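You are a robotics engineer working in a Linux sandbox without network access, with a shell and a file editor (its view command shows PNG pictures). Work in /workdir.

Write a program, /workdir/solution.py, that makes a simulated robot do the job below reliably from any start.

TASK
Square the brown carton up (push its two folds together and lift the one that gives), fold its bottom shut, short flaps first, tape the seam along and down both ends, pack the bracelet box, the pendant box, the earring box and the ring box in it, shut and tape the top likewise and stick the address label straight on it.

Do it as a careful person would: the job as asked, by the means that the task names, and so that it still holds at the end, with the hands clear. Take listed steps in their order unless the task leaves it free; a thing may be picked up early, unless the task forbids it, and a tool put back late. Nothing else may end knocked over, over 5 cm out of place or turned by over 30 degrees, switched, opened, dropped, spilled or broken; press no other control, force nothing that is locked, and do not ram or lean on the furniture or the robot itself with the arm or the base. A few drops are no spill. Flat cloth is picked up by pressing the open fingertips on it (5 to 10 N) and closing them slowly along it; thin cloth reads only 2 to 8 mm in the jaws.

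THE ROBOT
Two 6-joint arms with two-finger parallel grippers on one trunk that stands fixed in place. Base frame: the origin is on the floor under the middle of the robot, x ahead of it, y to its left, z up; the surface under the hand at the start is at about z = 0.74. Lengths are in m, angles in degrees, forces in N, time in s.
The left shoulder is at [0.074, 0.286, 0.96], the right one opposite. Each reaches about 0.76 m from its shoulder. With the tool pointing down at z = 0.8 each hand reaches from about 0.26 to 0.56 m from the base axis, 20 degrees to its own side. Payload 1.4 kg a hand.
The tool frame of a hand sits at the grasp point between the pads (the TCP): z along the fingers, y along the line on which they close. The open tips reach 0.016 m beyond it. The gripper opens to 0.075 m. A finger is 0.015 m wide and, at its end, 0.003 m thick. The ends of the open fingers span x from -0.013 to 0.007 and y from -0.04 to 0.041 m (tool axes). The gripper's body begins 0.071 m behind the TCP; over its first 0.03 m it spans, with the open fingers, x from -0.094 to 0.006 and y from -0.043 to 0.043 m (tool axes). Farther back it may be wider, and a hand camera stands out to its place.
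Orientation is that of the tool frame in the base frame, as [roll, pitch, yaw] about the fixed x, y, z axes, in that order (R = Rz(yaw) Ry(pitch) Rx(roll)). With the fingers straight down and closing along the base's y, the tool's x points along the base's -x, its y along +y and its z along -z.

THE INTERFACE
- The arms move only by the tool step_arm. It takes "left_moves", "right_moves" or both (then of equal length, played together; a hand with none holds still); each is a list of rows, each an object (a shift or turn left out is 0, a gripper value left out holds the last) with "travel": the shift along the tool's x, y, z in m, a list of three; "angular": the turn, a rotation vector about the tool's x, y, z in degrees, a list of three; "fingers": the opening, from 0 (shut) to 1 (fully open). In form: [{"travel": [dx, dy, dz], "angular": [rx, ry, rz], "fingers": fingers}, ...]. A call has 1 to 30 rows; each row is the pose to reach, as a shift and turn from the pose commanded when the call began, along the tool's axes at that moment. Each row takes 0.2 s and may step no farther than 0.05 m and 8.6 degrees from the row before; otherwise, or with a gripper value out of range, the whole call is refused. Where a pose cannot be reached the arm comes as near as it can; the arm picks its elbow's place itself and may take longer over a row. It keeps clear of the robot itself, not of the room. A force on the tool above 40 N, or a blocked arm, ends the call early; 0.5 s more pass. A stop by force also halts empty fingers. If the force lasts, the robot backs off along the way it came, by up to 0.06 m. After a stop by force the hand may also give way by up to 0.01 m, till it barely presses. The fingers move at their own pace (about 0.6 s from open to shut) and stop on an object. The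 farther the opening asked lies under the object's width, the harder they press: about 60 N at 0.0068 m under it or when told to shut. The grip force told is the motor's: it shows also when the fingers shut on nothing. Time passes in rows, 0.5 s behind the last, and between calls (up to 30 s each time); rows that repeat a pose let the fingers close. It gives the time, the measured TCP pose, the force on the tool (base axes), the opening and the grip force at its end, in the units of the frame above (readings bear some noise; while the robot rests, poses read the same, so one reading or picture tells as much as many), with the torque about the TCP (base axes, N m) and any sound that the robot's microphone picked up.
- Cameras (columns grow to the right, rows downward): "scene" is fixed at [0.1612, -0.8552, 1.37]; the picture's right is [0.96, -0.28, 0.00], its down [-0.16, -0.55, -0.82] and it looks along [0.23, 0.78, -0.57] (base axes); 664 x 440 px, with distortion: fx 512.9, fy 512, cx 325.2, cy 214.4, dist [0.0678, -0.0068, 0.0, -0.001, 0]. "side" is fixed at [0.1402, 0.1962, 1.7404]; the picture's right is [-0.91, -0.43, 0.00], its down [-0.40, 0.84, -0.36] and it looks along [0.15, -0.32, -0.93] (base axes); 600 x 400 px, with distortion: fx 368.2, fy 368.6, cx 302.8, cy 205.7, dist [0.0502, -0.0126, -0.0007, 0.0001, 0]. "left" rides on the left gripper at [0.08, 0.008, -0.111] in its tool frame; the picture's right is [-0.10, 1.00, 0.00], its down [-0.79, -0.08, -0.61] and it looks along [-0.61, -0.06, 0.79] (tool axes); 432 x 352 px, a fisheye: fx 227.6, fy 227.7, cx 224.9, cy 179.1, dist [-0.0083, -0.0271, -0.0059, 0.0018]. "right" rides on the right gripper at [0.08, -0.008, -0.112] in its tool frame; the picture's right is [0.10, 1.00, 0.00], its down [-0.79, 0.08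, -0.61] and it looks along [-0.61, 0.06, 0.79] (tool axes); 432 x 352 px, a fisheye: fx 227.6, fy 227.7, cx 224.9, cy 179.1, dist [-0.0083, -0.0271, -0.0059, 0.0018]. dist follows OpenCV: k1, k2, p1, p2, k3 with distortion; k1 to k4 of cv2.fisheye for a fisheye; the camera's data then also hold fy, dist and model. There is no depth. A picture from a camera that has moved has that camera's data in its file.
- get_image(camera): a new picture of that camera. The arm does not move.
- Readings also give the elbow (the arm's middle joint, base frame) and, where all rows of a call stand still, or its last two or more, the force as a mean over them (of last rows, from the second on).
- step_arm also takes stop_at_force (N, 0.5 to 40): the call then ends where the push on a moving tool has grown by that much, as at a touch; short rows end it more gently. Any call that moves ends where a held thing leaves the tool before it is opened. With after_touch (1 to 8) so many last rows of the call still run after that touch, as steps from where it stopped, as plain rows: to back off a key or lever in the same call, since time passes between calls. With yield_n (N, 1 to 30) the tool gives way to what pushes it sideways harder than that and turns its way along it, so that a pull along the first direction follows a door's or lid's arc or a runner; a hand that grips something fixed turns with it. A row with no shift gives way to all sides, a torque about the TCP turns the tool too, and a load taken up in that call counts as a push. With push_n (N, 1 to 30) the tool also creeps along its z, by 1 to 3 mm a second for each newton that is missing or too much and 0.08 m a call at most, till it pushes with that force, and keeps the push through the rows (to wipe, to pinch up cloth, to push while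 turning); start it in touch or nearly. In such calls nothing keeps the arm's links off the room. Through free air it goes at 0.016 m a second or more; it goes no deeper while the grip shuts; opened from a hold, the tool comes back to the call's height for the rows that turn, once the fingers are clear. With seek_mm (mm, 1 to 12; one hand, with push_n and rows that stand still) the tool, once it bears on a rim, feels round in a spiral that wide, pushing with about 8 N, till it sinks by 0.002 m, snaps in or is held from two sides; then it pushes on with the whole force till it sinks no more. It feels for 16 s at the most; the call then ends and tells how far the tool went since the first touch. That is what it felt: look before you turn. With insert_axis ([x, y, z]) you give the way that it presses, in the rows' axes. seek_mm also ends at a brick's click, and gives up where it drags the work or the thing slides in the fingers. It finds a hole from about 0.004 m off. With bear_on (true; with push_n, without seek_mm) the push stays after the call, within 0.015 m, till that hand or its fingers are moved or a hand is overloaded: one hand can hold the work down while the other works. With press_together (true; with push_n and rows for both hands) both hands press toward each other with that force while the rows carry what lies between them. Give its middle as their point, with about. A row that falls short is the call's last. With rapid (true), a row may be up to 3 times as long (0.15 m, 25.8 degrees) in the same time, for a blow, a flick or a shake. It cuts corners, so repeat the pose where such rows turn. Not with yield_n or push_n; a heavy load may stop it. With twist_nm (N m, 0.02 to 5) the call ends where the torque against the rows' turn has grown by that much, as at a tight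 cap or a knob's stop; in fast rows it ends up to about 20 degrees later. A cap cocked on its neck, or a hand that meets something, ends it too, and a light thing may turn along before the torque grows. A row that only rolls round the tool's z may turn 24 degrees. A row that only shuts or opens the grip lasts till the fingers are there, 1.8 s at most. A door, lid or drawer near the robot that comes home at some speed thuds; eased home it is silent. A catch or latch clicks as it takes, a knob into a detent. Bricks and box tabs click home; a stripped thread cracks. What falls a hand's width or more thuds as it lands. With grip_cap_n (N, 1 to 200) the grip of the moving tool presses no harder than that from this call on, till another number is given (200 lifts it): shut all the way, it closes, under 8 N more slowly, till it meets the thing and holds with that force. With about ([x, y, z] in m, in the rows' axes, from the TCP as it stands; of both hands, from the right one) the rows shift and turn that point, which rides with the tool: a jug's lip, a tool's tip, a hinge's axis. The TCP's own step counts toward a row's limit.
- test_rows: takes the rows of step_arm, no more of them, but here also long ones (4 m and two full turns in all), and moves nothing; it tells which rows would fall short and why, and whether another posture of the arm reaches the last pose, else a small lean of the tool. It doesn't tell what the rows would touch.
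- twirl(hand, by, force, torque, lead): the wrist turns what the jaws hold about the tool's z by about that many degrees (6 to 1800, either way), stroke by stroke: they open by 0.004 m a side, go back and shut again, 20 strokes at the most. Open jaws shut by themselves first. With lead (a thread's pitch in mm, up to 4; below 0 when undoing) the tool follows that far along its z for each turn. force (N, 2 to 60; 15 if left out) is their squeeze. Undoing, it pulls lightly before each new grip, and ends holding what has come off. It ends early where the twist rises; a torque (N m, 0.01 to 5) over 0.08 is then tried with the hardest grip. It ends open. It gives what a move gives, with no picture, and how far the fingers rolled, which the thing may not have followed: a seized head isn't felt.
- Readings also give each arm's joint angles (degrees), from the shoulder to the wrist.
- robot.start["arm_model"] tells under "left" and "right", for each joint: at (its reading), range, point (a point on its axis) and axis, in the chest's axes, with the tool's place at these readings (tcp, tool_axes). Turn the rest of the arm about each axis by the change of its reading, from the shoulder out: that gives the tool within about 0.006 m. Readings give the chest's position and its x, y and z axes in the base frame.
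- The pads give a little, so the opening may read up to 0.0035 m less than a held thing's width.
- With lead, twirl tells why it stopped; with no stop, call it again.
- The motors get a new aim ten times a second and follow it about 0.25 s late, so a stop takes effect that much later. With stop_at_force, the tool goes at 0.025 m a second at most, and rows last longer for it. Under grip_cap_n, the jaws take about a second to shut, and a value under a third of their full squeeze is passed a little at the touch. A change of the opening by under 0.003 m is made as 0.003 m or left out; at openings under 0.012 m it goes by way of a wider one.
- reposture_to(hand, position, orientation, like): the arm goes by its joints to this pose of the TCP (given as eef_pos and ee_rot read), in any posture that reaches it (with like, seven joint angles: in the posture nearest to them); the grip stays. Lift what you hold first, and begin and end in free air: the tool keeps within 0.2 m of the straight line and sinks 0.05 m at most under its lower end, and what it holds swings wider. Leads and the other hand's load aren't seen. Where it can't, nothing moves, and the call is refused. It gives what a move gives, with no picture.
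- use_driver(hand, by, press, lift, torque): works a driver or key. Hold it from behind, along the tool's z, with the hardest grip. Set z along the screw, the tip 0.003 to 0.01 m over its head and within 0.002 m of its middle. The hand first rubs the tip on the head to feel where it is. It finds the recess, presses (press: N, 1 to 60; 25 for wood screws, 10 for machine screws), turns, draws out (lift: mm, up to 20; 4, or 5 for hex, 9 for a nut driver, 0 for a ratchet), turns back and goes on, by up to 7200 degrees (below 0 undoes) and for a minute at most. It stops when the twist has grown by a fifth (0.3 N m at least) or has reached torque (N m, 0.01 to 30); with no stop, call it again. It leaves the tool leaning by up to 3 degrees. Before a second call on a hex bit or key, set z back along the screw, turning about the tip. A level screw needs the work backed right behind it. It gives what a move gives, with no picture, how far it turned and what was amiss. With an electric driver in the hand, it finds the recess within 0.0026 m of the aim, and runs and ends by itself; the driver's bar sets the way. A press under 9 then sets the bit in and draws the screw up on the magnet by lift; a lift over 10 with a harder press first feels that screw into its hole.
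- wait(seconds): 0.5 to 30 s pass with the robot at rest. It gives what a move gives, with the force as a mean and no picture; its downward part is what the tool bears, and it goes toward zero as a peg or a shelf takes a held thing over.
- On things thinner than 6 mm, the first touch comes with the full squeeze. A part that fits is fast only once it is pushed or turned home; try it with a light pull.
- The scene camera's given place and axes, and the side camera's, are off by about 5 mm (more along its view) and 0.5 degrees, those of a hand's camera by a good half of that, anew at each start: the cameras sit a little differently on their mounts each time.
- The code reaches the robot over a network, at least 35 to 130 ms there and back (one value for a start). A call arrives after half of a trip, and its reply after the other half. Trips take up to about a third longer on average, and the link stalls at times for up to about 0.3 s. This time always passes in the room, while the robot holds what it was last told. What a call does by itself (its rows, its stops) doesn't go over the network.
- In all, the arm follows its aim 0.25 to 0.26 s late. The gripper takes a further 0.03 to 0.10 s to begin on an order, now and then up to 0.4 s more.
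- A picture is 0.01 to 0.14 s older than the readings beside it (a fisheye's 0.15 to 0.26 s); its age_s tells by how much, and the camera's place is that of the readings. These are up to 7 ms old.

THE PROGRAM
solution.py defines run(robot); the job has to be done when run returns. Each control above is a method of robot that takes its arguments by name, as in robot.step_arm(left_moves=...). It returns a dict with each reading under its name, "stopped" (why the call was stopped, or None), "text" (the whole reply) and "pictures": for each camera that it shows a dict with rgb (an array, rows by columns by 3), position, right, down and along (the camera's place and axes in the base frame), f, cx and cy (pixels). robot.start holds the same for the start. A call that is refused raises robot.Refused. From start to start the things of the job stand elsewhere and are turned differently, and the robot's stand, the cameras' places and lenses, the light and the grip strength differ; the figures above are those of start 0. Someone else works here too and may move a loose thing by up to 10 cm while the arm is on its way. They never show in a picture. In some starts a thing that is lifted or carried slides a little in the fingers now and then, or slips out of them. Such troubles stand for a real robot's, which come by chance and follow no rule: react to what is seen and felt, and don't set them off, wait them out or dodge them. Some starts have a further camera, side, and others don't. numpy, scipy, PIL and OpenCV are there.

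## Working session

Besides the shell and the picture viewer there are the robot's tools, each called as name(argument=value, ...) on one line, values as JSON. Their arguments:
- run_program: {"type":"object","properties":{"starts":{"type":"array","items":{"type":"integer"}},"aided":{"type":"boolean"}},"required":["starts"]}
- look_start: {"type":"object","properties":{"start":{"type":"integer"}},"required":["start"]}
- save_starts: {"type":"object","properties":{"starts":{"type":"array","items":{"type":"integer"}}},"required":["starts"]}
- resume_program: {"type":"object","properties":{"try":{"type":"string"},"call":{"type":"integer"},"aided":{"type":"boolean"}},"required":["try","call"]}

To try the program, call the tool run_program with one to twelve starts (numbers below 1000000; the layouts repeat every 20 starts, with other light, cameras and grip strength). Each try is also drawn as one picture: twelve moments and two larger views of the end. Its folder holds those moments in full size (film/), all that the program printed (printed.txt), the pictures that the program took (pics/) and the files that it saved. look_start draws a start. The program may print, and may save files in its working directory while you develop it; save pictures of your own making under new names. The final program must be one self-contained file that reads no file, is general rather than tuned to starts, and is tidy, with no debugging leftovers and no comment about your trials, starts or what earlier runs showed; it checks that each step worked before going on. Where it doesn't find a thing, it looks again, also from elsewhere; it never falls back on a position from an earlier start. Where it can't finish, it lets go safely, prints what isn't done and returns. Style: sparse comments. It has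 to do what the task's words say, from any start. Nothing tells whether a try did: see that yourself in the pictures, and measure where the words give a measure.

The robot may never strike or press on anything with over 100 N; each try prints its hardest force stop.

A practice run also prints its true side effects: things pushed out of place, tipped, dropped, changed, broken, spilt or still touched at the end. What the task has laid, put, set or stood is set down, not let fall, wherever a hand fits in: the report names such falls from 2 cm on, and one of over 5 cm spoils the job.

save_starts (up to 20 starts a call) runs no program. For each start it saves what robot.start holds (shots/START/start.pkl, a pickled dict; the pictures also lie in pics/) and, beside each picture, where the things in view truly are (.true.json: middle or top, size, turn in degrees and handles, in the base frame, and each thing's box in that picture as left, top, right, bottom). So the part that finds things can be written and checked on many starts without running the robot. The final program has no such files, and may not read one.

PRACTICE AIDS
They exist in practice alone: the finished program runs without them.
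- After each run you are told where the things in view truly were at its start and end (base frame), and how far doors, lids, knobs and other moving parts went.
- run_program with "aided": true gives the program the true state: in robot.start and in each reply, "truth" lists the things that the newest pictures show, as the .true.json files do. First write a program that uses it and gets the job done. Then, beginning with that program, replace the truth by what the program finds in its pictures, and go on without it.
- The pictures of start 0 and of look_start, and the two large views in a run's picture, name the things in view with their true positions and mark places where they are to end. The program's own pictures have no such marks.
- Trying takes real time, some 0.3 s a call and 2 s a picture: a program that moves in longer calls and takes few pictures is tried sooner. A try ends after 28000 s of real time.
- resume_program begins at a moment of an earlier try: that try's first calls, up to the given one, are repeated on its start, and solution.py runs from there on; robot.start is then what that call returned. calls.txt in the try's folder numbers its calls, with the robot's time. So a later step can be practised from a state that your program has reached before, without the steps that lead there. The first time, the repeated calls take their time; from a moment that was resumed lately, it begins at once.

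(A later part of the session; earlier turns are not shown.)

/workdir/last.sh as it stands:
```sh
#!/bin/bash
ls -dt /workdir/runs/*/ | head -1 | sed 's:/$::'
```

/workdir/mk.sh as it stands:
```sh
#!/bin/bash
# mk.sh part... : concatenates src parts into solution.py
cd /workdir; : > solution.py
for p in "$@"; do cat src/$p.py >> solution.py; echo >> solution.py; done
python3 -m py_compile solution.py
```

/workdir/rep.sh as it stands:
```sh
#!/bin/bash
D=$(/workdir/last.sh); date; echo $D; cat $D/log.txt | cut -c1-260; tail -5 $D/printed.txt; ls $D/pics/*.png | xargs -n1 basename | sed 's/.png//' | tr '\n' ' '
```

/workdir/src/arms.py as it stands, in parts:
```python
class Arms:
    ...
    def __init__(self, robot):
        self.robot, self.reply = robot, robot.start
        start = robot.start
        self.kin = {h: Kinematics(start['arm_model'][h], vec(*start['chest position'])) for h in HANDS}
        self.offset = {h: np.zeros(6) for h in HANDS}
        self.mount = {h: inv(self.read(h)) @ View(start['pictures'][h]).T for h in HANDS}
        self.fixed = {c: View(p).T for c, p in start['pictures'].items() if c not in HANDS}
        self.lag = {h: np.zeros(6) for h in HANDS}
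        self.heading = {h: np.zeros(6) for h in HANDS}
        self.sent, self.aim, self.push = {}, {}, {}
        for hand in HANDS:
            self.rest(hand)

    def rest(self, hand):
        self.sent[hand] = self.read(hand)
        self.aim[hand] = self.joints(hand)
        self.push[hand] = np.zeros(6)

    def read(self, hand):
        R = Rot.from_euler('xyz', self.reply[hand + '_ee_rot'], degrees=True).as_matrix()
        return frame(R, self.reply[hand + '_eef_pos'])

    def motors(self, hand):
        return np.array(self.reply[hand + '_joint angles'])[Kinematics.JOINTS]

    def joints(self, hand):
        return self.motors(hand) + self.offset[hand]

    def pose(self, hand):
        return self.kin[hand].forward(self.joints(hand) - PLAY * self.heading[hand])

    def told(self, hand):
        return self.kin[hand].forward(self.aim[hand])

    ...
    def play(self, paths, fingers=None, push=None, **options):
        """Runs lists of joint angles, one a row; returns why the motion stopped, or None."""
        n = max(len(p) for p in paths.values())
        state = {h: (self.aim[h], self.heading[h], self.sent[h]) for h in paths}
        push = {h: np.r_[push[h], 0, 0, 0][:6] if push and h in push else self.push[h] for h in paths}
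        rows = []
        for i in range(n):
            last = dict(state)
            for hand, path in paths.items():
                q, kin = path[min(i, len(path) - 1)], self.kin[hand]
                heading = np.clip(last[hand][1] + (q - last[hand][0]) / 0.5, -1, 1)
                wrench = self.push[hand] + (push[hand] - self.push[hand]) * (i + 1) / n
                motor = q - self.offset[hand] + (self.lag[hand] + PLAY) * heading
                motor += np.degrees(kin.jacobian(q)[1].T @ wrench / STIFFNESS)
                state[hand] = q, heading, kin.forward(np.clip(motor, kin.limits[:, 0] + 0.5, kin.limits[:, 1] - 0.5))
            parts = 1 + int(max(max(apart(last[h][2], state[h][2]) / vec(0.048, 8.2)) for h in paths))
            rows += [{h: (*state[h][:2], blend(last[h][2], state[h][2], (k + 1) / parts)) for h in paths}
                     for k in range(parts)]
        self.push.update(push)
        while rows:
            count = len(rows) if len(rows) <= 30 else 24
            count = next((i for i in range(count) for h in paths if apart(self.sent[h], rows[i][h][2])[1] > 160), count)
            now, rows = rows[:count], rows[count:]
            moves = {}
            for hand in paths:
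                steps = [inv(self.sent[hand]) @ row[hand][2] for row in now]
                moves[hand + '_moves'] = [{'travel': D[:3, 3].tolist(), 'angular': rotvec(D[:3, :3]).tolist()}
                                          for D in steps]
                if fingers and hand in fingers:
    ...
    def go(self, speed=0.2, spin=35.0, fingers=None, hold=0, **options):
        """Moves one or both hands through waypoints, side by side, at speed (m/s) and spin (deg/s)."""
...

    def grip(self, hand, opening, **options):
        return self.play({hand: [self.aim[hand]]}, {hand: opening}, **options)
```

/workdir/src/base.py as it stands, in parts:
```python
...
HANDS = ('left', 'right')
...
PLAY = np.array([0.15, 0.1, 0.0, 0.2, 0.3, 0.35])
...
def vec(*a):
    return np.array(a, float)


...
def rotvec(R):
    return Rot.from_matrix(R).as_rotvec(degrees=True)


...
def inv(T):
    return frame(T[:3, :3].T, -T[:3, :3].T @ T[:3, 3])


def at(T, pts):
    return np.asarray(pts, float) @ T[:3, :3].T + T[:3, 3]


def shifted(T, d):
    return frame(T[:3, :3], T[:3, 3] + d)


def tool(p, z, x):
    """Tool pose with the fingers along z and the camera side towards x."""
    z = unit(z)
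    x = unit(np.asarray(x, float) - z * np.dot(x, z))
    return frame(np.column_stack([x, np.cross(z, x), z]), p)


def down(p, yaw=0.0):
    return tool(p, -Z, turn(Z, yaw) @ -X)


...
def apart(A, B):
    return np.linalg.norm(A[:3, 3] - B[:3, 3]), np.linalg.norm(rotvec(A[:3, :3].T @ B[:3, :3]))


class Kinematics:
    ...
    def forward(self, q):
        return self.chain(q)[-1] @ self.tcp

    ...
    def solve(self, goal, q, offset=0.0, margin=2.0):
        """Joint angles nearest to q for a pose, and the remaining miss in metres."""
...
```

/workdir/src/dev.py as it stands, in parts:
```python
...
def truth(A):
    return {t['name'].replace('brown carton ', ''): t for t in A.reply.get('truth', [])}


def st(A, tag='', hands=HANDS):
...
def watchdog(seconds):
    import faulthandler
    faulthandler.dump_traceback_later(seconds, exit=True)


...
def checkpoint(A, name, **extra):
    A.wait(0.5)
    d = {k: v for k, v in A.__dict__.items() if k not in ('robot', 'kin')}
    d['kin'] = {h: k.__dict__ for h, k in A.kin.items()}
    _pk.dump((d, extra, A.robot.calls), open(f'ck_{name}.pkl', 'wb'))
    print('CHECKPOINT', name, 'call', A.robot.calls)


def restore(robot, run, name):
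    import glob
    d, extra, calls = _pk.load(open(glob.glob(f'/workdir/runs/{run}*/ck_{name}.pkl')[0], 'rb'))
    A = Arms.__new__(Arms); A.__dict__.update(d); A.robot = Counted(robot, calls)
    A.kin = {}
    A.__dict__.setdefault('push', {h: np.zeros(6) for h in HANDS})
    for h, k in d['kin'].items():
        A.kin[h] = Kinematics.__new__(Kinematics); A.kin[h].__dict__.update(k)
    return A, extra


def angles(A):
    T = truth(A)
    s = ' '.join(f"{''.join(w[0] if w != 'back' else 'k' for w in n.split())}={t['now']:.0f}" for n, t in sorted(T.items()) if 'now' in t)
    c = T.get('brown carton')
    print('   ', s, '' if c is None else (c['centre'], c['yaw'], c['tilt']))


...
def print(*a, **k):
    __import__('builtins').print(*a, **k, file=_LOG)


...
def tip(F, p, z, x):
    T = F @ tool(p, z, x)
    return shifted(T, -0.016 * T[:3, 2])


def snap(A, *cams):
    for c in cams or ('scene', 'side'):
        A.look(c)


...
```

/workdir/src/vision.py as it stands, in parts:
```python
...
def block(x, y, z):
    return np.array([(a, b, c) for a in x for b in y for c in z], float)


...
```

resume_program(try="005_start8", call=34, aided=true)

```text
start 8: the program ran to its end; ended at 83 s after 14 calls; force stops 0; side effects: parcel back is still touched; picture: runs/011_start8/film.png
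truly, at the start (base frame, m): brown carton middle [0.415, -0.17, 0.742], turned -90.0 degrees; bracelet box middle [0.6, -0.24, 0.753], turned -88.0 degrees; brown carton inside top [0.373, -0.17, 0.813], turned -90.0 degrees; pendant box middle [0.588, -0.088, 0.755], turned -180.0 degrees; earring box middle [0.335, 0.187, 0.754], turned 80.0 degrees; ring box middle [0.381, 0.097, 0.759], turned 13.0 degrees; address label middle [0.548, 0.035, 0.815], turned -90.0 degrees; care box middle [0.425, 0.405, 0.755], turned -90.0 degrees; brown carton left bottom flap middle [0.335, -0.14, 0.748], turned to 0.0 degrees (shut 90.0, open 0.0); brown carton front bottom flap middle [0.331, -0.17, 0.742], turned to 0.0 degrees (shut 90.0, open 0.0); brown carton left wall middle [0.415, -0.14, 0.748], turned to 2.0 degrees (shut 90.0, open 0.0); brown carton back bottom flap middle [0.331, -0.31, 0.751], turned to 0.0 degrees (shut 90.0, open 0.0); brown carton right bottom flap middle [0.335, -0.34, 0.744], turned to -0.0 degrees (shut 90.0, open 0.0); brown carton back wall middle [0.415, -0.31, 0.751], turned to 178.0 degrees (shut 90.0, open 0.0); brown carton left top flap middle [0.495, -0.14, 0.748], turned to 0.0 degrees (shut 90.0, open 0.0); brown carton right wall middle [0.415, -0.34, 0.744], turned to 2.0 degrees (shut 90.0, open 0.0)
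truly, at the end (base frame, m): brown carton middle [0.428, -0.157, 0.742], turned -92.0 degrees; bracelet box middle [0.6, -0.24, 0.753], turned -88.0 degrees; brown carton inside top [0.386, -0.156, 0.813], turned -92.0 degrees; pendant box middle [0.588, -0.088, 0.755], turned -180.0 degrees; earring box middle [0.335, 0.187, 0.754], turned 80.0 degrees; ring box middle [0.381, 0.097, 0.759], turned 13.0 degrees; address label middle [0.548, 0.035, 0.815], turned -90.0 degrees; brown carton back wall middle [0.422, -0.297, 0.751], turned to 178.0 degrees (shut 90.0, open 0.0); brown carton back bottom flap middle [0.338, -0.294, 0.751], turned to 0.0 degrees (shut 90.0, open 0.0); brown carton right wall middle [0.421, -0.328, 0.744], turned to 2.0 degrees (shut 90.0, open 0.0); brown carton right bottom flap middle [0.341, -0.324, 0.744], turned to -0.0 degrees (shut 90.0, open 0.0); brown carton front bottom flap middle [0.344, -0.154, 0.742], turned to 0.0 degrees (shut 90.0, open 0.0); brown carton left wall middle [0.429, -0.127, 0.748], turned to 2.0 degrees (shut 90.0, open 0.0); brown carton left bottom flap middle [0.349, -0.124, 0.748], turned to 0.0 degrees (shut 90.0, open 0.0); brown carton front top flap middle [0.511, -0.161, 0.742], turned to 0.0 degrees (shut 90.0, open 0.0); brown carton back top flap middle [0.506, -0.301, 0.751], turned to 0.0 degrees (shut 90.0, open 0.0)
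truly, parts that move: brown carton left bottom flap turns from 90 (shut) to 0 (open) degrees: 0 at the start, 0 to 0 on the way, 0 at the end; brown carton front bottom flap turns from 90 (shut) to 0 (open) degrees: 0 at the start, 0 to 0 on the way, 0 at the end; brown carton left wall turns from 90 (shut) to 0 (open) degrees: 2 at the start, 2 to 2 on the way, 2 at the end; brown carton back bottom flap turns from 90 (shut) to 0 (open) degrees: 0 at the start, 0 to 0 on the way, 0 at the end; brown carton right bottom flap turns from 90 (shut) to 0 (open) degrees: -0 at the start, -0 to -0 on the way, -0 at the end; brown carton back wall turns from 90 (shut) to 0 (open) degrees: 178 at the start, 178 to 178 on the way, 178 at the end; brown carton left top flap turns from 90 (shut) to 0 (open) degrees: 0 at the start, 0 to 0 on the way, 0 at the end; brown carton right wall turns from 90 (shut) to 0 (open) degrees: 2 at the start, 2 to 2 on the way, 2 at the end
```

```bash
cd /workdir && ./rep.sh
```

```text
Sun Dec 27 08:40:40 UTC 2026
/workdir/runs/011_start8
[[ 0.      0.      0.    ]
 [-0.0046  0.0011 -0.0017]
 [-0.0012 -0.0111 -0.0044]
 [-0.0058 -0.01   -0.0061]] [[ 0.0046  0.0011 -0.0017]
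 [ 0.      0.      0.    ]
 [ 0.0059 -0.0101 -0.0057]
 [ 0.0013 -0.0112 -0.004 ]]
[58.1] above stop=None | l p[ 0.379 -0.038  0.773] lag[-6  7 -8] 1.9d F[1 0 2] w0.0 | r p[ 0.385 -0.427  0.777] lag[-6  2 -5] 1.3d F[0 0 2] w0.0
      corners [-119.   -20.7   21.3] [252.5 -21.5  24.9]
[60.1] down stop=None | l p[ 0.382 -0.042  0.759] lag[-2  3 12] 0.8d F[ 0  2 11] w0.0 | r p[ 0.389 -0.428  0.76 ] lag[-3 -2 13] 0.5d F[-2 -2 13] w0.0
      corners [-114.9  -17.1    7.5] [253.6 -18.2   8.8]
table 0.0014630887609279608 0.003148820273955126
[61.8] adv stop=None | l p[ 0.383 -0.043  0.76 ] lag[-1  4  5] 0.5d F[-3  3  0] w0.0 | r p[ 0.389 -0.428  0.761] lag[-3 -4 -2] 0.3d F[ 5 -5 -3] w0.0
      corners [-113.7  -16.2    9. ] [253.7 -17.7   9.3]
[63.2] adv stop=None | l p[ 0.386 -0.045  0.76 ] lag[2 4 7] 0.5d F[-6  9  6] w0.0 | r p[ 0.385 -0.422  0.76 ] lag[-6 -1 -4] 1.2d F[ 5 -6 -4] w0.0
      corners [-111.1  -13.1    8.3] [247.5 -21.3   8.7]
[64.4] adv stop=None | l p[ 0.386 -0.046  0.759] lag[ 1  6 10] 0.6d F[-8 11  9] w0.0 | r p[ 0.386 -0.418  0.761] lag[-6  0 -6] 1.4d F[ 6 -5 -4] w0.0
      corners [-110.5  -13.7    8.1] [243.9 -21.    9.5]
[65.5] adv stop=None | l p[ 0.386 -0.046  0.759] lag[ 1  9 12] 1.2d F[-8 12 11] w0.0 | r p[ 0.388 -0.415  0.764] lag[-3  0 -4] 1.1d F[ 5 -7 -4] w0.0
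      corners [-110.5  -13.7    7.6] [241.  -18.5  12.7]
[66.7] adv stop=None | l p[ 0.387 -0.046  0.759] lag[ 2 13 14] 1.7d F[-9 14 14] w0.0 | r p[ 0.388 -0.412  0.764] lag[-3 -1 -4] 1.1d F[ 5 -6 -2] w0.0
      corners [-110.3  -13.1    7.5] [237.6 -18.6  12. ]
    kbf=0 kw=178 fbf=0 lbf=0 ltf=0 lw=2 rbf=-0 rtf=-0 rw=2 ([0.416, -0.164, 0.742], -90.0, 0)
[68.5] f8 stop=None | l p[ 0.385 -0.055  0.762] lag[0 1 6] 0.7d F[ 4  2 -1] w0.0 | r p[ 0.391 -0.407  0.763] lag[0 7 0] 1.6d F[-2 -4  4] w0.0
      corners [-101.6  -14.9   10.7] [232.8 -15.   12.2]
    kbf=0 kw=178 fbf=0 lbf=0 ltf=0 lw=2 rbf=-0 rtf=-0 rw=2 ([0.416, -0.161, 0.742], -90.0, 0)
[70.7] f16 stop=stopped in row 5 (left hand): the arm was blocked (hand on something outside); the commanded pose is now the measured one | l p[ 0.384 -0.053  0.761] lag[0 0 0] 0.2d F[0 1 0] w0.0 | r p[ 0.393 -0.409  0.763] lag[ 0 -1  0] 0.3d F[ 0 -1  0] w0.0
      corners [-103.2  -15.4    9.9] [234.  -13.4  11.8]
    kbf=0 kw=178 fbf=0 lbf=0 ltf=0 lw=2 rbf=-0 rtf=-0 rw=2 ([0.416, -0.162, 0.742], -90.0, 0)
[82.1] together stop=None | l p[ 0.395 -0.211  0.775] lag[  11 -155   19] 1.5d F[-9 16  2] w0.0 | r p[ 0.385 -0.26   0.781] lag[ -7 155 -13] 1.3d F[ 6 -3 -4] w0.0
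      corners [55.2 -6.9 23.9] [ 85.  -19.5  29. ]
    kbf=0 ktf=0 kw=178 fbf=0 ftf=0 lbf=0 lw=2 rbf=-0 rw=2 ([0.428, -0.157, 0.742], -92.0, 0)
CHECKPOINT sq call 48
057_right 058_left 
```

```bash
cd /workdir && for r in runs/005_*; do echo $r; cat $r/log.txt $r/printed.txt 2>/dev/null | grep -E "lag|offset" | cut -c1-140; done
```

```text
runs/005_start16
   lag [0.3 1.1 1.7 0.2 0.8 0.7] [ 1.  1. -1.  1. -1. -1.]
   lag [0.1 1.  1.1 0.9 1.2 0.5] [ 1. -1.  1. -1.  1.  1.]
   lag [0.2 1.4 0.8 0.8 1.2 0.5] [-1. -1.  1.  1. -1.  1.]
   lag [0.4 0.9 1.  1.  1.  1. ] [ 1. -1.  1. -1.  1.  1.]
   lag [0.1 1.5 1.8 1.1 0.7 0.8] [-0.4182  1.     -1.      1.     -1.      1.    ]
   lag [0.  1.2 0.6 0.2 1.1 0.6] [-1. -1.  1.  1. -1.  1.]
   lag [0.  1.2 0.8 0.9 0.4 0.3] [ 1. -1.  1. -1.  1.  1.]
   lag [0.3 0.9 0.6 0.9 0.5 0.7] [ 1.  1. -1. -1. -1. -1.]
   lag [0.2 1.2 1.5 1.2 0.5 0.5] [-1. -1.  1. -1.  1.  1.]
   lag [-0.1  0.3  0.7  0.3  0.9  0.4] [ 1.  1. -1. -1.  1.  1.]
   lag [0.4 0.8 0.8 0.6 0.4 0.7] [-1.  1. -1.  1. -1.  1.]
   lag [0.1 0.6 0.8 0.8 0.8 0.6] [-1.  1. -1.  1. -1.  1.]
   lag [0.4 0.4 1.1 1.7 1.  1.3] [ 1. -1.  1. -1. -1.  1.]
   lag [0.1 1.5 1.8 1.3 0.7 0.6] [ 1.  1. -1.  1.  1.  1.]
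offset {'left': array([ 1.3791, -0.1852, -0.6291, -1.2761,  2.5779,  0.1951]), 'right': array([ 1.0159, -0.4494,  0.5492, -1.5524,  1.1575, 
runs/005_start7
   lag [-0.2  1.6  1.9  0.1  0.5  0.8] [ 1.  1. -1. -1. -1. -1.]
   lag [0.2 1.6 1.  0.7 0.7 0.8] [-1. -1.  1. -1. -1.  1.]
   lag [-0.2  1.3  0.6  0.4  0.9  0.4] [ 1. -1.  1. -1.  1.  1.]
   lag [-0.   1.5  1.8  1.1  0.3  0.8] [-1.  1. -1.  1. -1.  1.]
   lag [0.1 1.2 0.5 0.1 0.9 0.8] [-1. -1.  1. -1. -1.  1.]
   lag [0.2 1.2 0.5 0.6 0.6 0.3] [ 1. -1.  1. -1.  1.  1.]
   lag [0.2 1.6 2.  1.2 0.8 0.3] [-1.  1. -1.  1. -1.  1.]
   lag [0.2 1.1 1.  0.6 0.5 0.6] [ 1. -1.  1. -1.  1. -1.]
   lag [0.2 1.3 1.3 0.2 0.6 0.4] [-1.      1.     -1.     -0.7933 -1.      1.    ]
   lag [0.1 0.7 0.7 0.5 0.9 0.8] [ 1.      0.9885  1.     -1.      1.      1.    ]
   lag [-0.   0.7  0.6  0.6  1.   0.6] [-1. -1.  1.  1. -1.  1.]
   lag [-0.6  1.2  1.2  0.5  0.7  0.4] [ 1.  1. -1.  1.  1.  1.]
   lag [-0.2  1.1  1.2  1.5  1.   0.8] [ 1. -1.  1. -1. -1.  1.]
   lag [-0.   0.9  0.8  0.7  1.   0.2] [-1.  1. -1.  1. -1.  1.]
offset {'left': array([-0.2054, -0.0055,  0.2082, -0.0072,  0.8815,  0.3486]), 'right': array([-0.9208, -0.6885, -0.6072,  0.2923, -3.1089, 
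runs/005_start8
   lag [0.1 1.1 1.3 0.8 0.9 0.8] [ 1.  1. -1.  1. -1. -1.]
   lag [0.5 0.7 1.1 1.3 0.9 0.4] [ 1. -1.  1. -1.  1.  1.]
   lag [0.1 1.  1.1 1.2 1.1 0.2] [ 1.  1. -1. -1.  1.  1.]
   lag [0.  1.4 1.2 0.8 0.8 0.6] [-1.  1. -1.  1. -1.  1.]
   lag [0.4 1.5 1.2 0.8 1.  0.4] [-1. -1.  1. -1. -1.  1.]
   lag [0.  1.4 1.4 1.  1.  0.7] [ 1.  1. -1.  1.  1.  1.]
   lag [0.3 1.  0.8 0.9 1.2 0.1] [-1.  1. -1.  1. -1.  1.]
   lag [0.3 1.3 1.4 0.8 0.7 0.8] [-1.  1. -1.  1. -1. -1.]
   lag [0.1 1.  0.8 0.8 1.5 0.8] [ 1. -1.  1. -1.  1.  1.]
   lag [0.1 1.3 1.5 1.  0.3 0.8] [-1.  1. -1.  1. -1.  1.]
   lag [0.4 0.7 1.2 1.3 0.2 1.2] [ 1. -1.  1. -1. -1.  1.]
   lag [0.3 0.7 0.9 0.6 0.4 1.2] [ 1.  1. -1.  1.  1.  1.]
   lag [0.4 1.2 0.7 0.8 0.6 0.5] [-1. -1.  1. -1.  1.  1.]
   lag [-0.   0.6  0.7  0.6  0.9  1. ] [-1.  1. -1.  1. -1.  1.]
offset {'left': array([-1.7053,  0.6693, -0.9547,  5.4454, -0.7575, -2.0881]), 'right': array([ 0.9293, -0.6686,  0.0728,  0.3898,  0.1247, 
```

```bash
cd /workdir && cat > src/x.py <<'E'
def run(robot):
    watchdog(500)
    A,e=restore(robot,'005_start8','cal'); F=e['F']; a=F[:3,0]
    A.go(left=down((0.36,0.08,0.88)),right=tool((0.4,-0.3,0.85),(0.3,0,-1),-X),fingers=0,hold=2)
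    c={h:A.kin[h].solve(A.sent[h],A.motors(h),margin=0)[0] for h in HANDS}
    log=[]
    def send(rows=1):
        mv={}
        for h in HANDS:
            T=A.kin[h].forward(c[h]); D=inv(A.sent[h])@T
            mv[h+'_moves']=[{'travel':D[:3,3].tolist(),'angular':rotvec(D[:3,:3]).tolist()}]*rows; A.sent[h]=T
        A.reply=A.robot.step_arm(**mv)
        fine={h:A.kin[h].solve(A.read(h),A.motors(h)+0.3,margin=0)[0] for h in HANDS}
        log.append((A.reply['time'],{h:c[h].copy() for h in HANDS},{h:A.motors(h) for h in HANDS},fine))
    for d,n in ((1.0,3),(0.2,8),(0,2),(-0.3,14),(0,1),(0.6,6),(0,1)):
        for i in range(n):
            for h in HANDS: c[h]=c[h]+d
            send()
    _pk.dump(log,open('id.pkl','wb'))
    c0=log[0][1]
    for t,cc,m,f in log: print(round(t,1),round((cc['left']-c0['left'])[0],1),*[np.round(m[h]-c0[h],1) for h in HANDS])
E
./mk.sh base arms vision survey dev x
```

```text
(no output)
```

resume_program(try="005_start8", call=34)

```text
start 8: the program ran to its end; ended at 87 s after 36 calls; force stops 0; side effects: none; picture: runs/012_start8/film.png
truly, at the start (base frame, m): brown carton middle [0.415, -0.17, 0.742], turned -90.0 degrees; bracelet box middle [0.6, -0.24, 0.753], turned -88.0 degrees; brown carton inside top [0.373, -0.17, 0.813], turned -90.0 degrees; pendant box middle [0.588, -0.088, 0.755], turned -180.0 degrees; earring box middle [0.335, 0.187, 0.754], turned 80.0 degrees; ring box middle [0.381, 0.097, 0.759], turned 13.0 degrees; address label middle [0.548, 0.035, 0.815], turned -90.0 degrees; care box middle [0.425, 0.405, 0.755], turned -90.0 degrees; brown carton left bottom flap middle [0.335, -0.14, 0.748], turned to 0.0 degrees (shut 90.0, open 0.0); brown carton front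 bottom flap middle [0.331, -0.17, 0.742], turned to 0.0 degrees (shut 90.0, open 0.0); brown carton left wall middle [0.415, -0.14, 0.748], turned to 2.0 degrees (shut 90.0, open 0.0); brown carton back bottom flap middle [0.331, -0.31, 0.751], turned to 0.0 degrees (shut 90.0, open 0.0); brown carton right bottom flap middle [0.335, -0.34, 0.744], turned to -0.0 degrees (shut 90.0, open 0.0); brown carton back wall middle [0.415, -0.31, 0.751], turned to 178.0 degrees (shut 90.0, open 0.0); brown carton left top flap middle [0.495, -0.14, 0.748], turned to 0.0 degrees (shut 90.0, open 0.0); brown carton right wall middle [0.415, -0.34, 0.744], turned to 2.0 degrees (shut 90.0, open 0.0)
truly, at the end (base frame, m): brown carton middle [0.415, -0.17, 0.742], turned -90.0 degrees; bracelet box middle [0.6, -0.24, 0.753], turned -88.0 degrees; brown carton inside top [0.373, -0.17, 0.813], turned -90.0 degrees; pendant box middle [0.588, -0.088, 0.755], turned -180.0 degrees; earring box middle [0.335, 0.187, 0.754], turned 80.0 degrees; ring box middle [0.381, 0.097, 0.759], turned 13.0 degrees; address label middle [0.548, 0.035, 0.815], turned -90.0 degrees; brown carton back bottom flap middle [0.331, -0.31, 0.751], turned to 0.0 degrees (shut 90.0, open 0.0); brown carton right bottom flap middle [0.335, -0.34, 0.744], turned to -0.0 degrees (shut 90.0, open 0.0); brown carton back wall middle [0.415, -0.31, 0.751], turned to 178.0 degrees (shut 90.0, open 0.0); brown carton right wall middle [0.415, -0.34, 0.744], turned to 2.0 degrees (shut 90.0, open 0.0); brown carton front bottom flap middle [0.331, -0.17, 0.742], turned to 0.0 degrees (shut 90.0, open 0.0); brown carton back top flap middle [0.499, -0.31, 0.751], turned to 0.0 degrees (shut 90.0, open 0.0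); brown carton right top flap middle [0.495, -0.34, 0.744], turned to -0.0 degrees (shut 90.0, open 0.0); brown carton left bottom flap middle [0.335, -0.14, 0.748], turned to 0.0 degrees (shut 90.0, open 0.0); brown carton left wall middle [0.415, -0.14, 0.748], turned to 2.0 degrees (shut 90.0, open 0.0)
truly, parts that move: brown carton left bottom flap turns from 90 (shut) to 0 (open) degrees: 0 at the start, 0 to 0 on the way, 0 at the end; brown carton front bottom flap turns from 90 (shut) to 0 (open) degrees: 0 at the start, 0 to 0 on the way, 0 at the end; brown carton left wall turns from 90 (shut) to 0 (open) degrees: 2 at the start, 2 to 2 on the way, 2 at the end; brown carton back bottom flap turns from 90 (shut) to 0 (open) degrees: 0 at the start, 0 to 0 on the way, 0 at the end; brown carton right bottom flap turns from 90 (shut) to 0 (open) degrees: -0 at the start, -0 to -0 on the way, -0 at the end; brown carton back wall turns from 90 (shut) to 0 (open) degrees: 178 at the start, 178 to 178 on the way, 178 at the end; brown carton left top flap turns from 90 (shut) to 0 (open) degrees: 0 at the start, 0 to 0 on the way, 0 at the end; brown carton right wall turns from 90 (shut) to 0 (open) degrees: 2 at the start, 2 to 2 on the way, 2 at the end
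```

```bash
cd /workdir && ./rep.sh
```

```text
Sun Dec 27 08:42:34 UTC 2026
/workdir/runs/012_start8
57.5 0.0 [-0.6 -1.3 -0.1 -0.8 -1.  -0.8] [-0.5 -1.  -0.7  0.3 -0.8 -0.9]
58.3 1.0 [ 0.7  0.  -0.1  0.2  0.   0.2] [ 0.6  0.   0.4  0.4  0.4 -0. ]
59.1 2.0 [1.5 0.7 1.3 0.9 0.9 1.4] [1.3 0.9 1.5 0.8 1.1 0.6]
60.0 2.2 [1.7 0.9 1.4 1.4 1.3 1.7] [1.6 1.2 1.6 1.1 1.4 1. ]
60.8 2.4 [1.9 1.1 1.5 1.6 1.5 1.9] [1.7 1.3 1.8 1.4 1.6 1.2]
61.7 2.6 [2.1 1.2 2.  1.7 1.8 2.2] [2.  1.7 1.9 1.6 1.8 1.6]
62.7 2.8 [2.1 1.3 2.2 1.7 1.8 2.2] [2.  1.8 2.1 1.8 2.  1.8]
63.5 3.0 [2.4 1.6 2.3 2.  2.1 2.4] [2.2 1.9 2.5 2.  2.1 2. ]
64.5 3.2 [2.7 2.  2.6 2.4 2.3 2.8] [2.6 2.2 3.  2.2 2.4 2.1]
65.3 3.4 [2.9 2.2 2.6 2.5 2.6 3. ] [3.  2.5 3.  2.2 2.9 2.6]
66.2 3.6 [3.1 2.3 3.  2.6 2.7 3.2] [3.  2.8 3.1 2.6 2.9 2.7]
67.0 3.6 [3.1 2.5 3.  2.6 2.7 3.2] [3.1 2.8 3.1 2.8 2.9 2.8]
67.8 3.6 [3.1 2.5 3.  2.6 2.8 3.2] [3.1 2.8 3.1 2.8 2.9 2.8]
68.7 3.3 [3.1 2.4 3.1 2.6 2.8 3.2] [3.1 2.9 3.1 2.8 2.9 2.8]
69.7 3.0 [2.9 2.4 3.1 2.6 2.7 3.1] [3.  2.8 3.1 2.8 2.9 2.8]
70.6 2.7 [2.7 2.4 3.1 2.6 2.7 3.1] [2.8 2.8 3.1 2.8 2.8 2.7]
71.4 2.4 [2.7 2.3 3.1 2.6 2.7 2.8] [2.8 2.8 3.  2.8 2.7 2.7]
72.2 2.1 [2.5 2.3 2.9 2.5 2.7 2.6] [2.7 2.8 3.  2.8 2.6 2.7]
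73.1 1.8 [2.3 2.3 2.9 2.5 2.6 2.4] [2.4 2.8 2.8 2.7 2.4 2.7]
73.9 1.5 [1.9 2.2 2.3 2.4 2.2 2.1] [2.2 2.8 2.4 2.5 2.3 2.5]
74.9 1.2 [1.7 2.2 1.6 2.3 2.2 2. ] [1.7 2.6 2.4 2.1 1.7 1.9]
75.8 0.9 [1.3 2.1 1.6 1.9 1.8 1.7] [1.3 2.3 2.1 1.7 1.4 1.6]
76.7 0.6 [1.  2.1 1.2 1.8 1.4 1. ] [1.3 2.2 1.5 1.6 1.3 1.4]
77.5 0.3 [0.9 2.  1.2 1.2 1.1 0.9] [0.9 1.9 1.2 1.4 0.9 1.1]
78.4 0.0 [0.5 2.  1.2 0.8 0.9 0.7] [0.6 1.6 0.9 1.1 0.5 0.7]
79.2 -0.3 [0.3 1.9 0.4 0.8 0.6 0.5] [0.3 1.4 0.6 0.9 0.4 0.6]
80.1 -0.6 [ 0.   1.6 -0.1  0.6  0.3  0.3] [-0.1  0.7  0.5  0.5 -0.1  0.1]
80.9 -0.6 [-0.2  1.5 -0.1  0.5  0.2  0.2] [-0.1  0.7  0.4  0.4 -0.2 -0. ]
81.7 0.0 [-0.1  1.5 -0.1  0.5  0.2  0.2] [-0.   0.7  0.5  0.4 -0.1  0.1]
82.7 0.6 [0.2 1.6 0.2 0.5 0.3 0.3] [ 0.2  0.7  0.5  0.4 -0.   0.2]
83.6 1.2 [0.4 1.7 0.2 0.7 0.3 0.4] [0.7 0.7 0.9 0.4 0.4 0.2]
84.4 1.8 [1.3 1.7 1.  0.9 0.9 1.1] [1.3 0.9 1.1 0.7 1.1 0.9]
85.2 2.4 [1.8 1.8 1.3 1.6 1.3 1.6] [1.8 1.6 1.6 1.4 1.5 1.5]
86.1 3.0 [2.5 1.9 1.8 2.3 1.9 2.3] [2.3 2.  2.6 1.8 2.2 2. ]
86.9 3.0 [2.6 1.9 1.9 2.4 2.2 2.5] [2.4 2.2 2.6 2.  2.3 2. ]ls: cannot access '/workdir/runs/012_start8/pics/*.png': No such file or directory
basename: missing operand
Try 'basename --help' for more information.
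```

```bash
cd /workdir
python3 - <<'E'
import re
s=open('/workdir/src/arms.py').read()
s=s.replace("""        self.sent, self.aim, self.push = {}, {}, {}
""","""        self.sent, self.aim, self.push, self.trim = {}, {}, {}, {}
""")
s=s.replace("""        self.push[hand] = np.zeros(6)

""","""        self.push[hand] = np.zeros(6)
        self.trim[hand] = np.zeros(6)

""")
s=s.replace("""        state = {h: (self.aim[h], self.heading[h], self.sent[h]) for h in paths}
""","""        state = {h: (self.aim[h], self.heading[h], self.sent[h]) for h in paths}
        trim = dict(self.trim)
""")
s=s.replace("""                motor = q - self.offset[hand] + (self.lag[hand] + PLAY) * heading
""","""                trim[hand] = trim[hand] * np.exp(-np.abs(q - last[hand][0]).max() / 25)
                motor = q - self.offset[hand] + (self.lag[hand] + PLAY) * heading + trim[hand]
""")
s=s.replace("""        self.push.update(push)
""","""        self.push.update(push)
        self.trim.update(trim)
""")
s=s.replace("""    def grip(self""","""    def settle(self, *hands, within=0.0015, tries=3):
        \"\"\"Takes out what is left of the hands' position errors; for free air only.\"\"\"
        for _ in range(tries):
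            off = [h for h in hands if max(apart(self.pose(h), self.told(h)) / vec(within, 600 * within)) > 1]
            if not off:
                break
            for hand in off:
                error = self.aim[hand] - self.joints(hand) + PLAY * self.heading[hand]
                moving = np.abs(error) > vec(0.08, 0.12, 0.12, 0.15, 0.2, 0.3)
                onward = error * self.heading[hand] > 0.7 * np.abs(error)
                self.trim[hand] = self.trim[hand] + error * moving * np.where(onward, 0.9, 0.4)
                self.heading[hand] = np.where(moving, np.sign(error), self.heading[hand])
            self.play({h: [self.aim[h]] * 2 for h in off})

    def grip(self""")
open('/workdir/src/arms.py','w').write(s)
s=open('/workdir/src/dev.py').read()
s=s.replace("""    for h, k in d['kin'].items():""","""    A.__dict__.setdefault('trim', {h: np.zeros(6) for h in HANDS})
    for h, k in d['kin'].items():""")
open('/workdir/src/dev.py','w').write(s)
E
cat > src/x.py <<'E'
CORN=block((-0.005,0.007),(-0.0025,0.0025),(0.016,))
def run(robot):
    watchdog(500)
    A,e=restore(robot,'005_start8','cal'); F=e['F']; a=F[:3,0]
    def opened():
        T=truth(A)
        return any(T[k]['now']>5 for k in ('left wall','right wall') if k in T)
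    zl,zr=(0.45,0.35,-1),(-0.45,0.3,-1)
    TL,TR=tool((0,0,0),zl,(0.1,-1,0)),tool((0,0,0),zr,(-0.1,-1,0))
    cl=CORN[np.argmax(at(TL,CORN)[:,0])]; cr=CORN[np.argmin(at(TR,CORN)[:,0])]
    print(at(TL,CORN)-at(TL,cl),at(TR,CORN)-at(TR,cr))
    L=lambda a,z,b=-0.015: F@shifted(TL,vec(a,b,z)-at(TL,cl))
    R=lambda a,z,b=-0.015: F@shifted(TR,vec(a,b,z)-at(TR,cr))
    def where(tag):
        p={h:at(inv(F)@A.pose(h),c) for h,c in (('left',cl),('right',cr))}
        st(A,tag); print('      corners',np.round(p['left']*1000,1),np.round(p['right']*1000,1)); return p
    A.go(left=[L(-0.108,0.16),L(-0.108,0.02)],right=[R(0.252,0.16),R(0.252,0.02)],fingers=0,hold=1); where('above')
    for i in range(3): A.settle(*HANDS,tries=1); where('settle')
    A.go(left=L(-0.108,-0.006),right=R(0.252,-0.002),speed=0.03,hold=1); p=where('down')
    low=lambda T,c:(at(T,CORN)[:,2].min()-at(T,c)[2])
    zl0=p['left'][2]+low(TL,cl); zr0=p['right'][2]+low(TR,cr); print('table',zl0,zr0)
    hl,hr=zl0-0.004,zr0+0.0085
    A.go(right=R(0.252,hr),speed=0.02,hold=1); where('up')
    for i in range(3): A.settle('right',tries=1,within=0.001); where('settle')
    A.go(right=R(0.225,hr),speed=0.02,hold=1); p=where('adv')
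    angles(A)
    al,ar=p['left'][0],p['right'][0]
    for f,z in ((8,0.0),(14,0.006),(18,0.014),(18,0.024)):
        s=A.go(left=L(al,hl),right=R(ar,hr+z),speed=0.02,hold=3,push=dict(left=a*f*0.6,right=-a*f)); where(f'f{f}'); angles(A)
        if s or opened(): break
    snap(A,'right','left')
    checkpoint(A,'sq',F=F)
E
./mk.sh base arms vision survey dev x
```

```text
(no output)
```

resume_program(try="005_start8", call=34, aided=true)

```text
start 8: the program ran to its end; ended at 79 s after 17 calls; force stops 0; side effects: parcel is still touched; parcel right is still touched; picture: runs/013_start8/film.png
truly, at the start (base frame, m): brown carton middle [0.415, -0.17, 0.742], turned -90.0 degrees; bracelet box middle [0.6, -0.24, 0.753], turned -88.0 degrees; brown carton inside top [0.373, -0.17, 0.813], turned -90.0 degrees; pendant box middle [0.588, -0.088, 0.755], turned -180.0 degrees; earring box middle [0.335, 0.187, 0.754], turned 80.0 degrees; ring box middle [0.381, 0.097, 0.759], turned 13.0 degrees; address label middle [0.548, 0.035, 0.815], turned -90.0 degrees; care box middle [0.425, 0.405, 0.755], turned -90.0 degrees; brown carton left bottom flap middle [0.335, -0.14, 0.748], turned to 0.0 degrees (shut 90.0, open 0.0); brown carton front bottom flap middle [0.331, -0.17, 0.742], turned to 0.0 degrees (shut 90.0, open 0.0); brown carton left wall middle [0.415, -0.14, 0.748], turned to 2.0 degrees (shut 90.0, open 0.0); brown carton back bottom flap middle [0.331, -0.31, 0.751], turned to 0.0 degrees (shut 90.0, open 0.0); brown carton right bottom flap middle [0.335, -0.34, 0.744], turned to -0.0 degrees (shut 90.0, open 0.0); brown carton back wall middle [0.415, -0.31, 0.751], turned to 178.0 degrees (shut 90.0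, open 0.0); brown carton left top flap middle [0.495, -0.14, 0.748], turned to 0.0 degrees (shut 90.0, open 0.0); brown carton right wall middle [0.415, -0.34, 0.744], turned to 2.0 degrees (shut 90.0, open 0.0)
truly, at the end (base frame, m): brown carton middle [0.415, -0.162, 0.748], turned -89.0 degrees; bracelet box middle [0.6, -0.24, 0.753], turned -88.0 degrees; brown carton inside top [0.373, -0.158, 0.819], turned -89.0 degrees; pendant box middle [0.588, -0.088, 0.755], turned -180.0 degrees; earring box middle [0.335, 0.187, 0.754], turned 80.0 degrees; ring box middle [0.381, 0.097, 0.759], turned 13.0 degrees; address label middle [0.548, 0.035, 0.815], turned -90.0 degrees; brown carton left wall middle [0.414, -0.131, 0.752], turned to 2.0 degrees (shut 90.0, open 0.0); brown carton right wall middle [0.419, -0.331, 0.761], turned to 2.0 degrees (shut 90.0, open 0.0); brown carton right bottom flap middle [0.339, -0.333, 0.761], turned to -0.0 degrees (shut 90.0, open 0.0); brown carton left bottom flap middle [0.334, -0.133, 0.752], turned to 0.0 degrees (shut 90.0, open 0.0); brown carton back wall middle [0.418, -0.301, 0.765], turned to 178.0 degrees (shut 90.0, open 0.0); brown carton left top flap middle [0.494, -0.129, 0.752], turned to 0.0 degrees (shut 90.0, open 0.0); brown carton back bottom flap middle [0.334, -0.303, 0.765], turned to 0.0 degrees (shut 90.0, open 0.0); red tape gun middle [0.449, -0.523, 0.769], turned 5.0 degrees; brown carton front bottom flap middle [0.331, -0.164, 0.748], turned to 0.0 degrees (shut 90.0, open 0.0)
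truly, parts that move: brown carton left bottom flap turns from 90 (shut) to 0 (open) degrees: 0 at the start, 0 to 0 on the way, 0 at the end; brown carton front bottom flap turns from 90 (shut) to 0 (open) degrees: 0 at the start, 0 to 0 on the way, 0 at the end; brown carton left wall turns from 90 (shut) to 0 (open) degrees: 2 at the start, 2 to 2 on the way, 2 at the end; brown carton back bottom flap turns from 90 (shut) to 0 (open) degrees: 0 at the start, 0 to 0 on the way, 0 at the end; brown carton right bottom flap turns from 90 (shut) to 0 (open) degrees: -0 at the start, -0 to -0 on the way, -0 at the end; brown carton back wall turns from 90 (shut) to 0 (open) degrees: 178 at the start, 178 to 178 on the way, 178 at the end; brown carton left top flap turns from 90 (shut) to 0 (open) degrees: 0 at the start, 0 to 0 on the way, 0 at the end; brown carton right wall turns from 90 (shut) to 0 (open) degrees: 2 at the start, 2 to 2 on the way, 2 at the end
```

```bash
cd /workdir && ./rep.sh
```

```text
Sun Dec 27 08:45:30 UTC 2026
/workdir/runs/013_start8
[[-0.0025  0.0114  0.0028]
 [-0.007   0.0109  0.0007]
 [ 0.      0.      0.    ]
 [-0.0045 -0.0004 -0.0022]] [[ 0.0068  0.0111  0.0003]
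 [ 0.0023  0.0115  0.0024]
 [ 0.0045 -0.0004 -0.0022]
 [ 0.      0.      0.    ]]
[58.1] above stop=None | l p[ 0.39  -0.041  0.766] lag[-5  6 -8] 1.5d F[1 0 2] w0.0 | r p[ 0.397 -0.424  0.77 ] lag[-5  3 -4] 1.1d F[1 0 2] w0.0
      corners [-114.2  -20.    11.8] [248.6 -20.6  15.9]
[59.2] settle stop=None | l p[ 0.399 -0.048  0.774] lag[ 4 -1  0] 0.6d F[ 1  2 -4] w0.0 | r p[ 0.405 -0.429  0.773] lag[ 3 -2 -1] 0.4d F[ 1  1 -2] w0.0
      corners [-107.3  -11.1   19.6] [254.2 -12.   19. ]
[60.2] settle stop=None | l p[ 0.393 -0.046  0.771] lag[-2  2 -4] 0.6d F[ 8 -4 -4] w0.0 | r p[ 0.401 -0.427  0.773] lag[-1  0 -2] 0.4d F[ 5 -3 -3] w0.0
      corners [-109.6  -16.7   16.4] [252.1 -16.   18.5]
[61.3] settle stop=None | l p[ 0.397 -0.048  0.776] lag[ 2 -1  2] 0.8d F[ 0  1 -5] w0.0 | r p[ 0.4   -0.426  0.774] lag[-3  1 -1] 0.7d F[ 5 -4 -3] w0.0
      corners [-106.6  -13.4   21.8] [250.7 -17.8  19.4]
[63.2] down stop=None | l p[ 0.399 -0.052  0.759] lag[ 4 -5 11] 1.6d F[0 2 3] w0.0 | r p[ 0.402 -0.428  0.761] lag[ 0 -1  8] 0.4d F[1 0 5] w0.0
      corners [-102.5  -10.5    5.1] [253.2 -14.9   6.4]
table 0.0029435573019541313 0.004210417854462214
[64.8] up stop=None | l p[ 0.399 -0.052  0.759] lag[ 4 -5 11] 1.6d F[-2  2  4] w0.0 | r p[ 0.398 -0.425  0.765] lag[-4  2 -2] 1.1d F[ 2 -1 -5] w0.0
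      corners [-102.5  -10.9    4.9] [249.4 -19.1  10.8]
[65.8] settle stop=None | l p[ 0.399 -0.052  0.758] lag[ 4 -5 10] 1.5d F[0 2 4] w0.0 | r p[ 0.404 -0.428  0.769] lag[ 2 -2  2] 0.5d F[ 0 -1 -4] w0.0
      corners [-102.8  -11.2    4.1] [253.5 -12.8  15. ]
[66.8] settle stop=None | l p[ 0.399 -0.052  0.758] lag[ 4 -5 10] 1.5d F[-1  1  3] w0.0 | r p[ 0.401 -0.427  0.768] lag[-2  0  0] 0.4d F[ 1 -2  1] w0.0
      corners [-102.8  -11.2    4.1] [251.5 -16.7  13.1]
[67.9] settle stop=None | l p[ 0.399 -0.052  0.758] lag[ 4 -5 10] 1.5d F[-2  2  4] w0.0 | r p[ 0.406 -0.43   0.77 ] lag[ 4 -3  3] 0.8d F[-8  4  3] w0.0
      corners [-102.8  -11.2    4.1] [254.7 -10.9  15.4]
[70.1] adv stop=None | l p[ 0.399 -0.052  0.758] lag[ 4 -5 10] 1.5d F[-1  3  5] w0.0 | r p[ 0.402 -0.41   0.765] lag[  0 -10  -2] 1.7d F[ 5 -8 -3] w0.0
      corners [-102.8  -11.2    4. ] [235.1 -15.   10.6]
    kbf=0 kw=178 lbf=0 ltf=0 lw=2 rbf=-0 rtf=-0 rw=2 ([0.416, -0.164, 0.742], -90.0, 0)
[72.0] f8 stop=None | l p[ 0.395 -0.054  0.761] lag[ 0 -1  7] 0.8d F[-6  9  1] w0.0 | r p[ 0.404 -0.407  0.767] lag[2 3 0] 0.8d F[-3 -1  2] w0.0
      corners [-101.4  -15.3    6.1] [232.7 -13.1  12.9]
    kbf=0 kw=178 lbf=0 ltf=0 lw=2 rbf=-0 rtf=-0 rw=2 ([0.416, -0.163, 0.742], -89.0, 0)
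[73.6] f14 stop=None | l p[ 0.394 -0.054  0.761] lag[-1 -2  8] 0.8d F[-4 11  1] w0.0 | r p[ 0.404 -0.405  0.769] lag[ 2  5 -4] 0.5d F[-2 -6 -4] w0.0
      corners [-101.   -16.2    6.6] [229.9 -13.2  14.3]
    kbf=0 kw=178 lbf=0 ltf=0 lw=2 rbf=-0 rtf=-0 rw=2 ([0.415, -0.163, 0.743], -89.0, 0)
[75.5] f18 stop=None | l p[ 0.393 -0.054  0.762] lag[-2 -2  8] 1.0d F[-3 13  1] w0.0 | r p[ 0.405 -0.403  0.777] lag[ 3  7 -4] 0.8d F[ 1 -9 -5] w0.0
      corners [-100.7  -17.1    7.1] [227.9 -11.9  22.4]
    kbf=0 kw=178 lbf=0 ltf=0 lw=2 rbf=-0 rtf=-0 rw=2 ([0.415, -0.162, 0.745], -89.0, 2)
[77.3] f18 stop=None | l p[ 0.393 -0.054  0.761] lag[-2 -2  8] 1.1d F[-4 12  1] w0.0 | r p[ 0.405 -0.402  0.787] lag[ 3  8 -4] 0.9d F[ 0 -8 -4] w0.0
      corners [-101.   -17.4    6.9] [227.  -12.3  32.3]
    kbf=0 kw=178 lbf=0 ltf=0 lw=2 rbf=-0 rtf=-0 rw=2 ([0.415, -0.162, 0.748], -89.0, 4)
CHECKPOINT sq call 51
063_right 064_left 
```

```bash
cd /workdir && cat > src/x.py <<'E'
CORN=block((-0.005,0.007),(-0.0025,0.0025),(0.016,))
def run(robot):
    watchdog(500)
    A,e=restore(robot,'005_start8','cal'); F=e['F']; a=F[:3,0]
    L=lambda a,b,z: tip(F,(a,b,z),(0.35,0.1,-1),(-0.7,-0.7,0))
    R=lambda a,z,b=-0.01: tip(F,(a,b,z),(-0.5,0.3,-1),-Y)
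    A.go(left=[L(-0.02,-0.105,0.16),L(-0.02,-0.105,0.03)],right=[R(0.255,0.16),R(0.255,0.03)],fingers=0,hold=1)
    A.go(left=L(-0.02,-0.105,0.005),right=R(0.252,0.002),speed=0.03,hold=1,push=dict(left=-Z*8)); st(A,'down'); angles(A)
    A.go(right=R(0.232,0.002),speed=0.02,hold=1); st(A,'touch'); angles(A)
    for z in (0.012,0.025,0.04,0.06):
        A.go(right=R(0.228-z*z*3,z),speed=0.03,hold=1); st(A,f'z{z}'); angles(A)
    snap(A,'scene','left')
    A.go(left=L(-0.02,-0.105,0.1),push=dict(left=Z*0),speed=0.05,hold=2); st(A,'left off'); angles(A)
    A.go(right=[R(0.228,0.004),R(0.255,0.004)],speed=0.05,hold=2); st(A,'down'); angles(A)
    snap(A,'scene')
E
./mk.sh base arms vision survey dev x
```

```text
(no output)
```

resume_program(try="005_start8", call=34, aided=true)

```text
start 8: the program ran to its end; ended at 74 s after 12 calls; force stops 0; side effects: parcel back is still touched; picture: runs/014_start8/film.png
truly, at the start (base frame, m): brown carton middle [0.415, -0.17, 0.742], turned -90.0 degrees; bracelet box middle [0.6, -0.24, 0.753], turned -88.0 degrees; brown carton inside top [0.373, -0.17, 0.813], turned -90.0 degrees; pendant box middle [0.588, -0.088, 0.755], turned -180.0 degrees; earring box middle [0.335, 0.187, 0.754], turned 80.0 degrees; ring box middle [0.381, 0.097, 0.759], turned 13.0 degrees; address label middle [0.548, 0.035, 0.815], turned -90.0 degrees; care box middle [0.425, 0.405, 0.755], turned -90.0 degrees; brown carton left bottom flap middle [0.335, -0.14, 0.748], turned to 0.0 degrees (shut 90.0, open 0.0); brown carton front bottom flap middle [0.331, -0.17, 0.742], turned to 0.0 degrees (shut 90.0, open 0.0); brown carton left wall middle [0.415, -0.14, 0.748], turned to 2.0 degrees (shut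 90.0, open 0.0); brown carton back bottom flap middle [0.331, -0.31, 0.751], turned to 0.0 degrees (shut 90.0, open 0.0); brown carton right bottom flap middle [0.335, -0.34, 0.744], turned to -0.0 degrees (shut 90.0, open 0.0); brown carton back wall middle [0.415, -0.31, 0.751], turned to 178.0 degrees (shut 90.0, open 0.0); brown carton left top flap middle [0.495, -0.14, 0.748], turned to 0.0 degrees (shut 90.0, open 0.0); brown carton right wall middle [0.415, -0.34, 0.744], turned to 2.0 degrees (shut 90.0, open 0.0)
truly, at the end (base frame, m): brown carton middle [0.409, -0.17, 0.745], turned -88.0 degrees; bracelet box middle [0.6, -0.24, 0.753], turned -88.0 degrees; brown carton inside top [0.367, -0.174, 0.817], turned -88.0 degrees; pendant box middle [0.588, -0.088, 0.755], turned -180.0 degrees; earring box middle [0.335, 0.187, 0.754], turned 80.0 degrees; ring box middle [0.381, 0.097, 0.759], turned 13.0 degrees; address label middle [0.548, 0.035, 0.815], turned -90.0 degrees; brown carton right wall middle [0.416, -0.34, 0.742], turned to 2.0 degrees (shut 90.0, open 0.0); brown carton left bottom flap middle [0.328, -0.144, 0.753], turned to -0.1 degrees (shut 90.0, open 0.0); brown carton right bottom flap middle [0.336, -0.343, 0.742], turned to 0.1 degrees (shut 90.0, open 0.0); brown carton front bottom flap middle [0.325, -0.174, 0.746], turned to 0.5 degrees (shut 90.0, open 0.0); brown carton back wall middle [0.415, -0.31, 0.749], turned to 178.0 degrees (shut 90.0, open 0.0); red tape gun middle [0.449, -0.523, 0.769], turned 5.0 degrees; brown carton back bottom flap middle [0.331, -0.314, 0.749], turned to 0.1 degrees (shut 90.0, open 0.0); brown carton left wall middle [0.408, -0.14, 0.753], turned to 2.0 degrees (shut 90.0, open 0.0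); brown carton back top flap middle [0.498, -0.307, 0.749], turned to 0.1 degrees (shut 90.0, open 0.0)
truly, parts that move: brown carton left bottom flap turns from 90 (shut) to 0 (open) degrees: 0 at the start, -0.1 to 0.6 on the way, -0.1 at the end; brown carton front bottom flap turns from 90 (shut) to 0 (open) degrees: 0 at the start, -0.1 to 0.7 on the way, 0.5 at the end; brown carton left wall turns from 90 (shut) to 0 (open) degrees: 2 at the start, 2 to 2 on the way, 2 at the end; brown carton back bottom flap turns from 90 (shut) to 0 (open) degrees: 0 at the start, 0 to 0.1 on the way, 0.1 at the end; brown carton right bottom flap turns from 90 (shut) to 0 (open) degrees: -0 at the start, -0 to 0.1 on the way, 0.1 at the end; brown carton back wall turns from 90 (shut) to 0 (open) degrees: 178 at the start, 178 to 178 on the way, 178 at the end; brown carton left top flap turns from 90 (shut) to 0 (open) degrees: 0 at the start, 0 to 0 on the way, 0 at the end; brown carton right wall turns from 90 (shut) to 0 (open) degrees: 2 at the start, 2 to 2 on the way, 2 at the end
```

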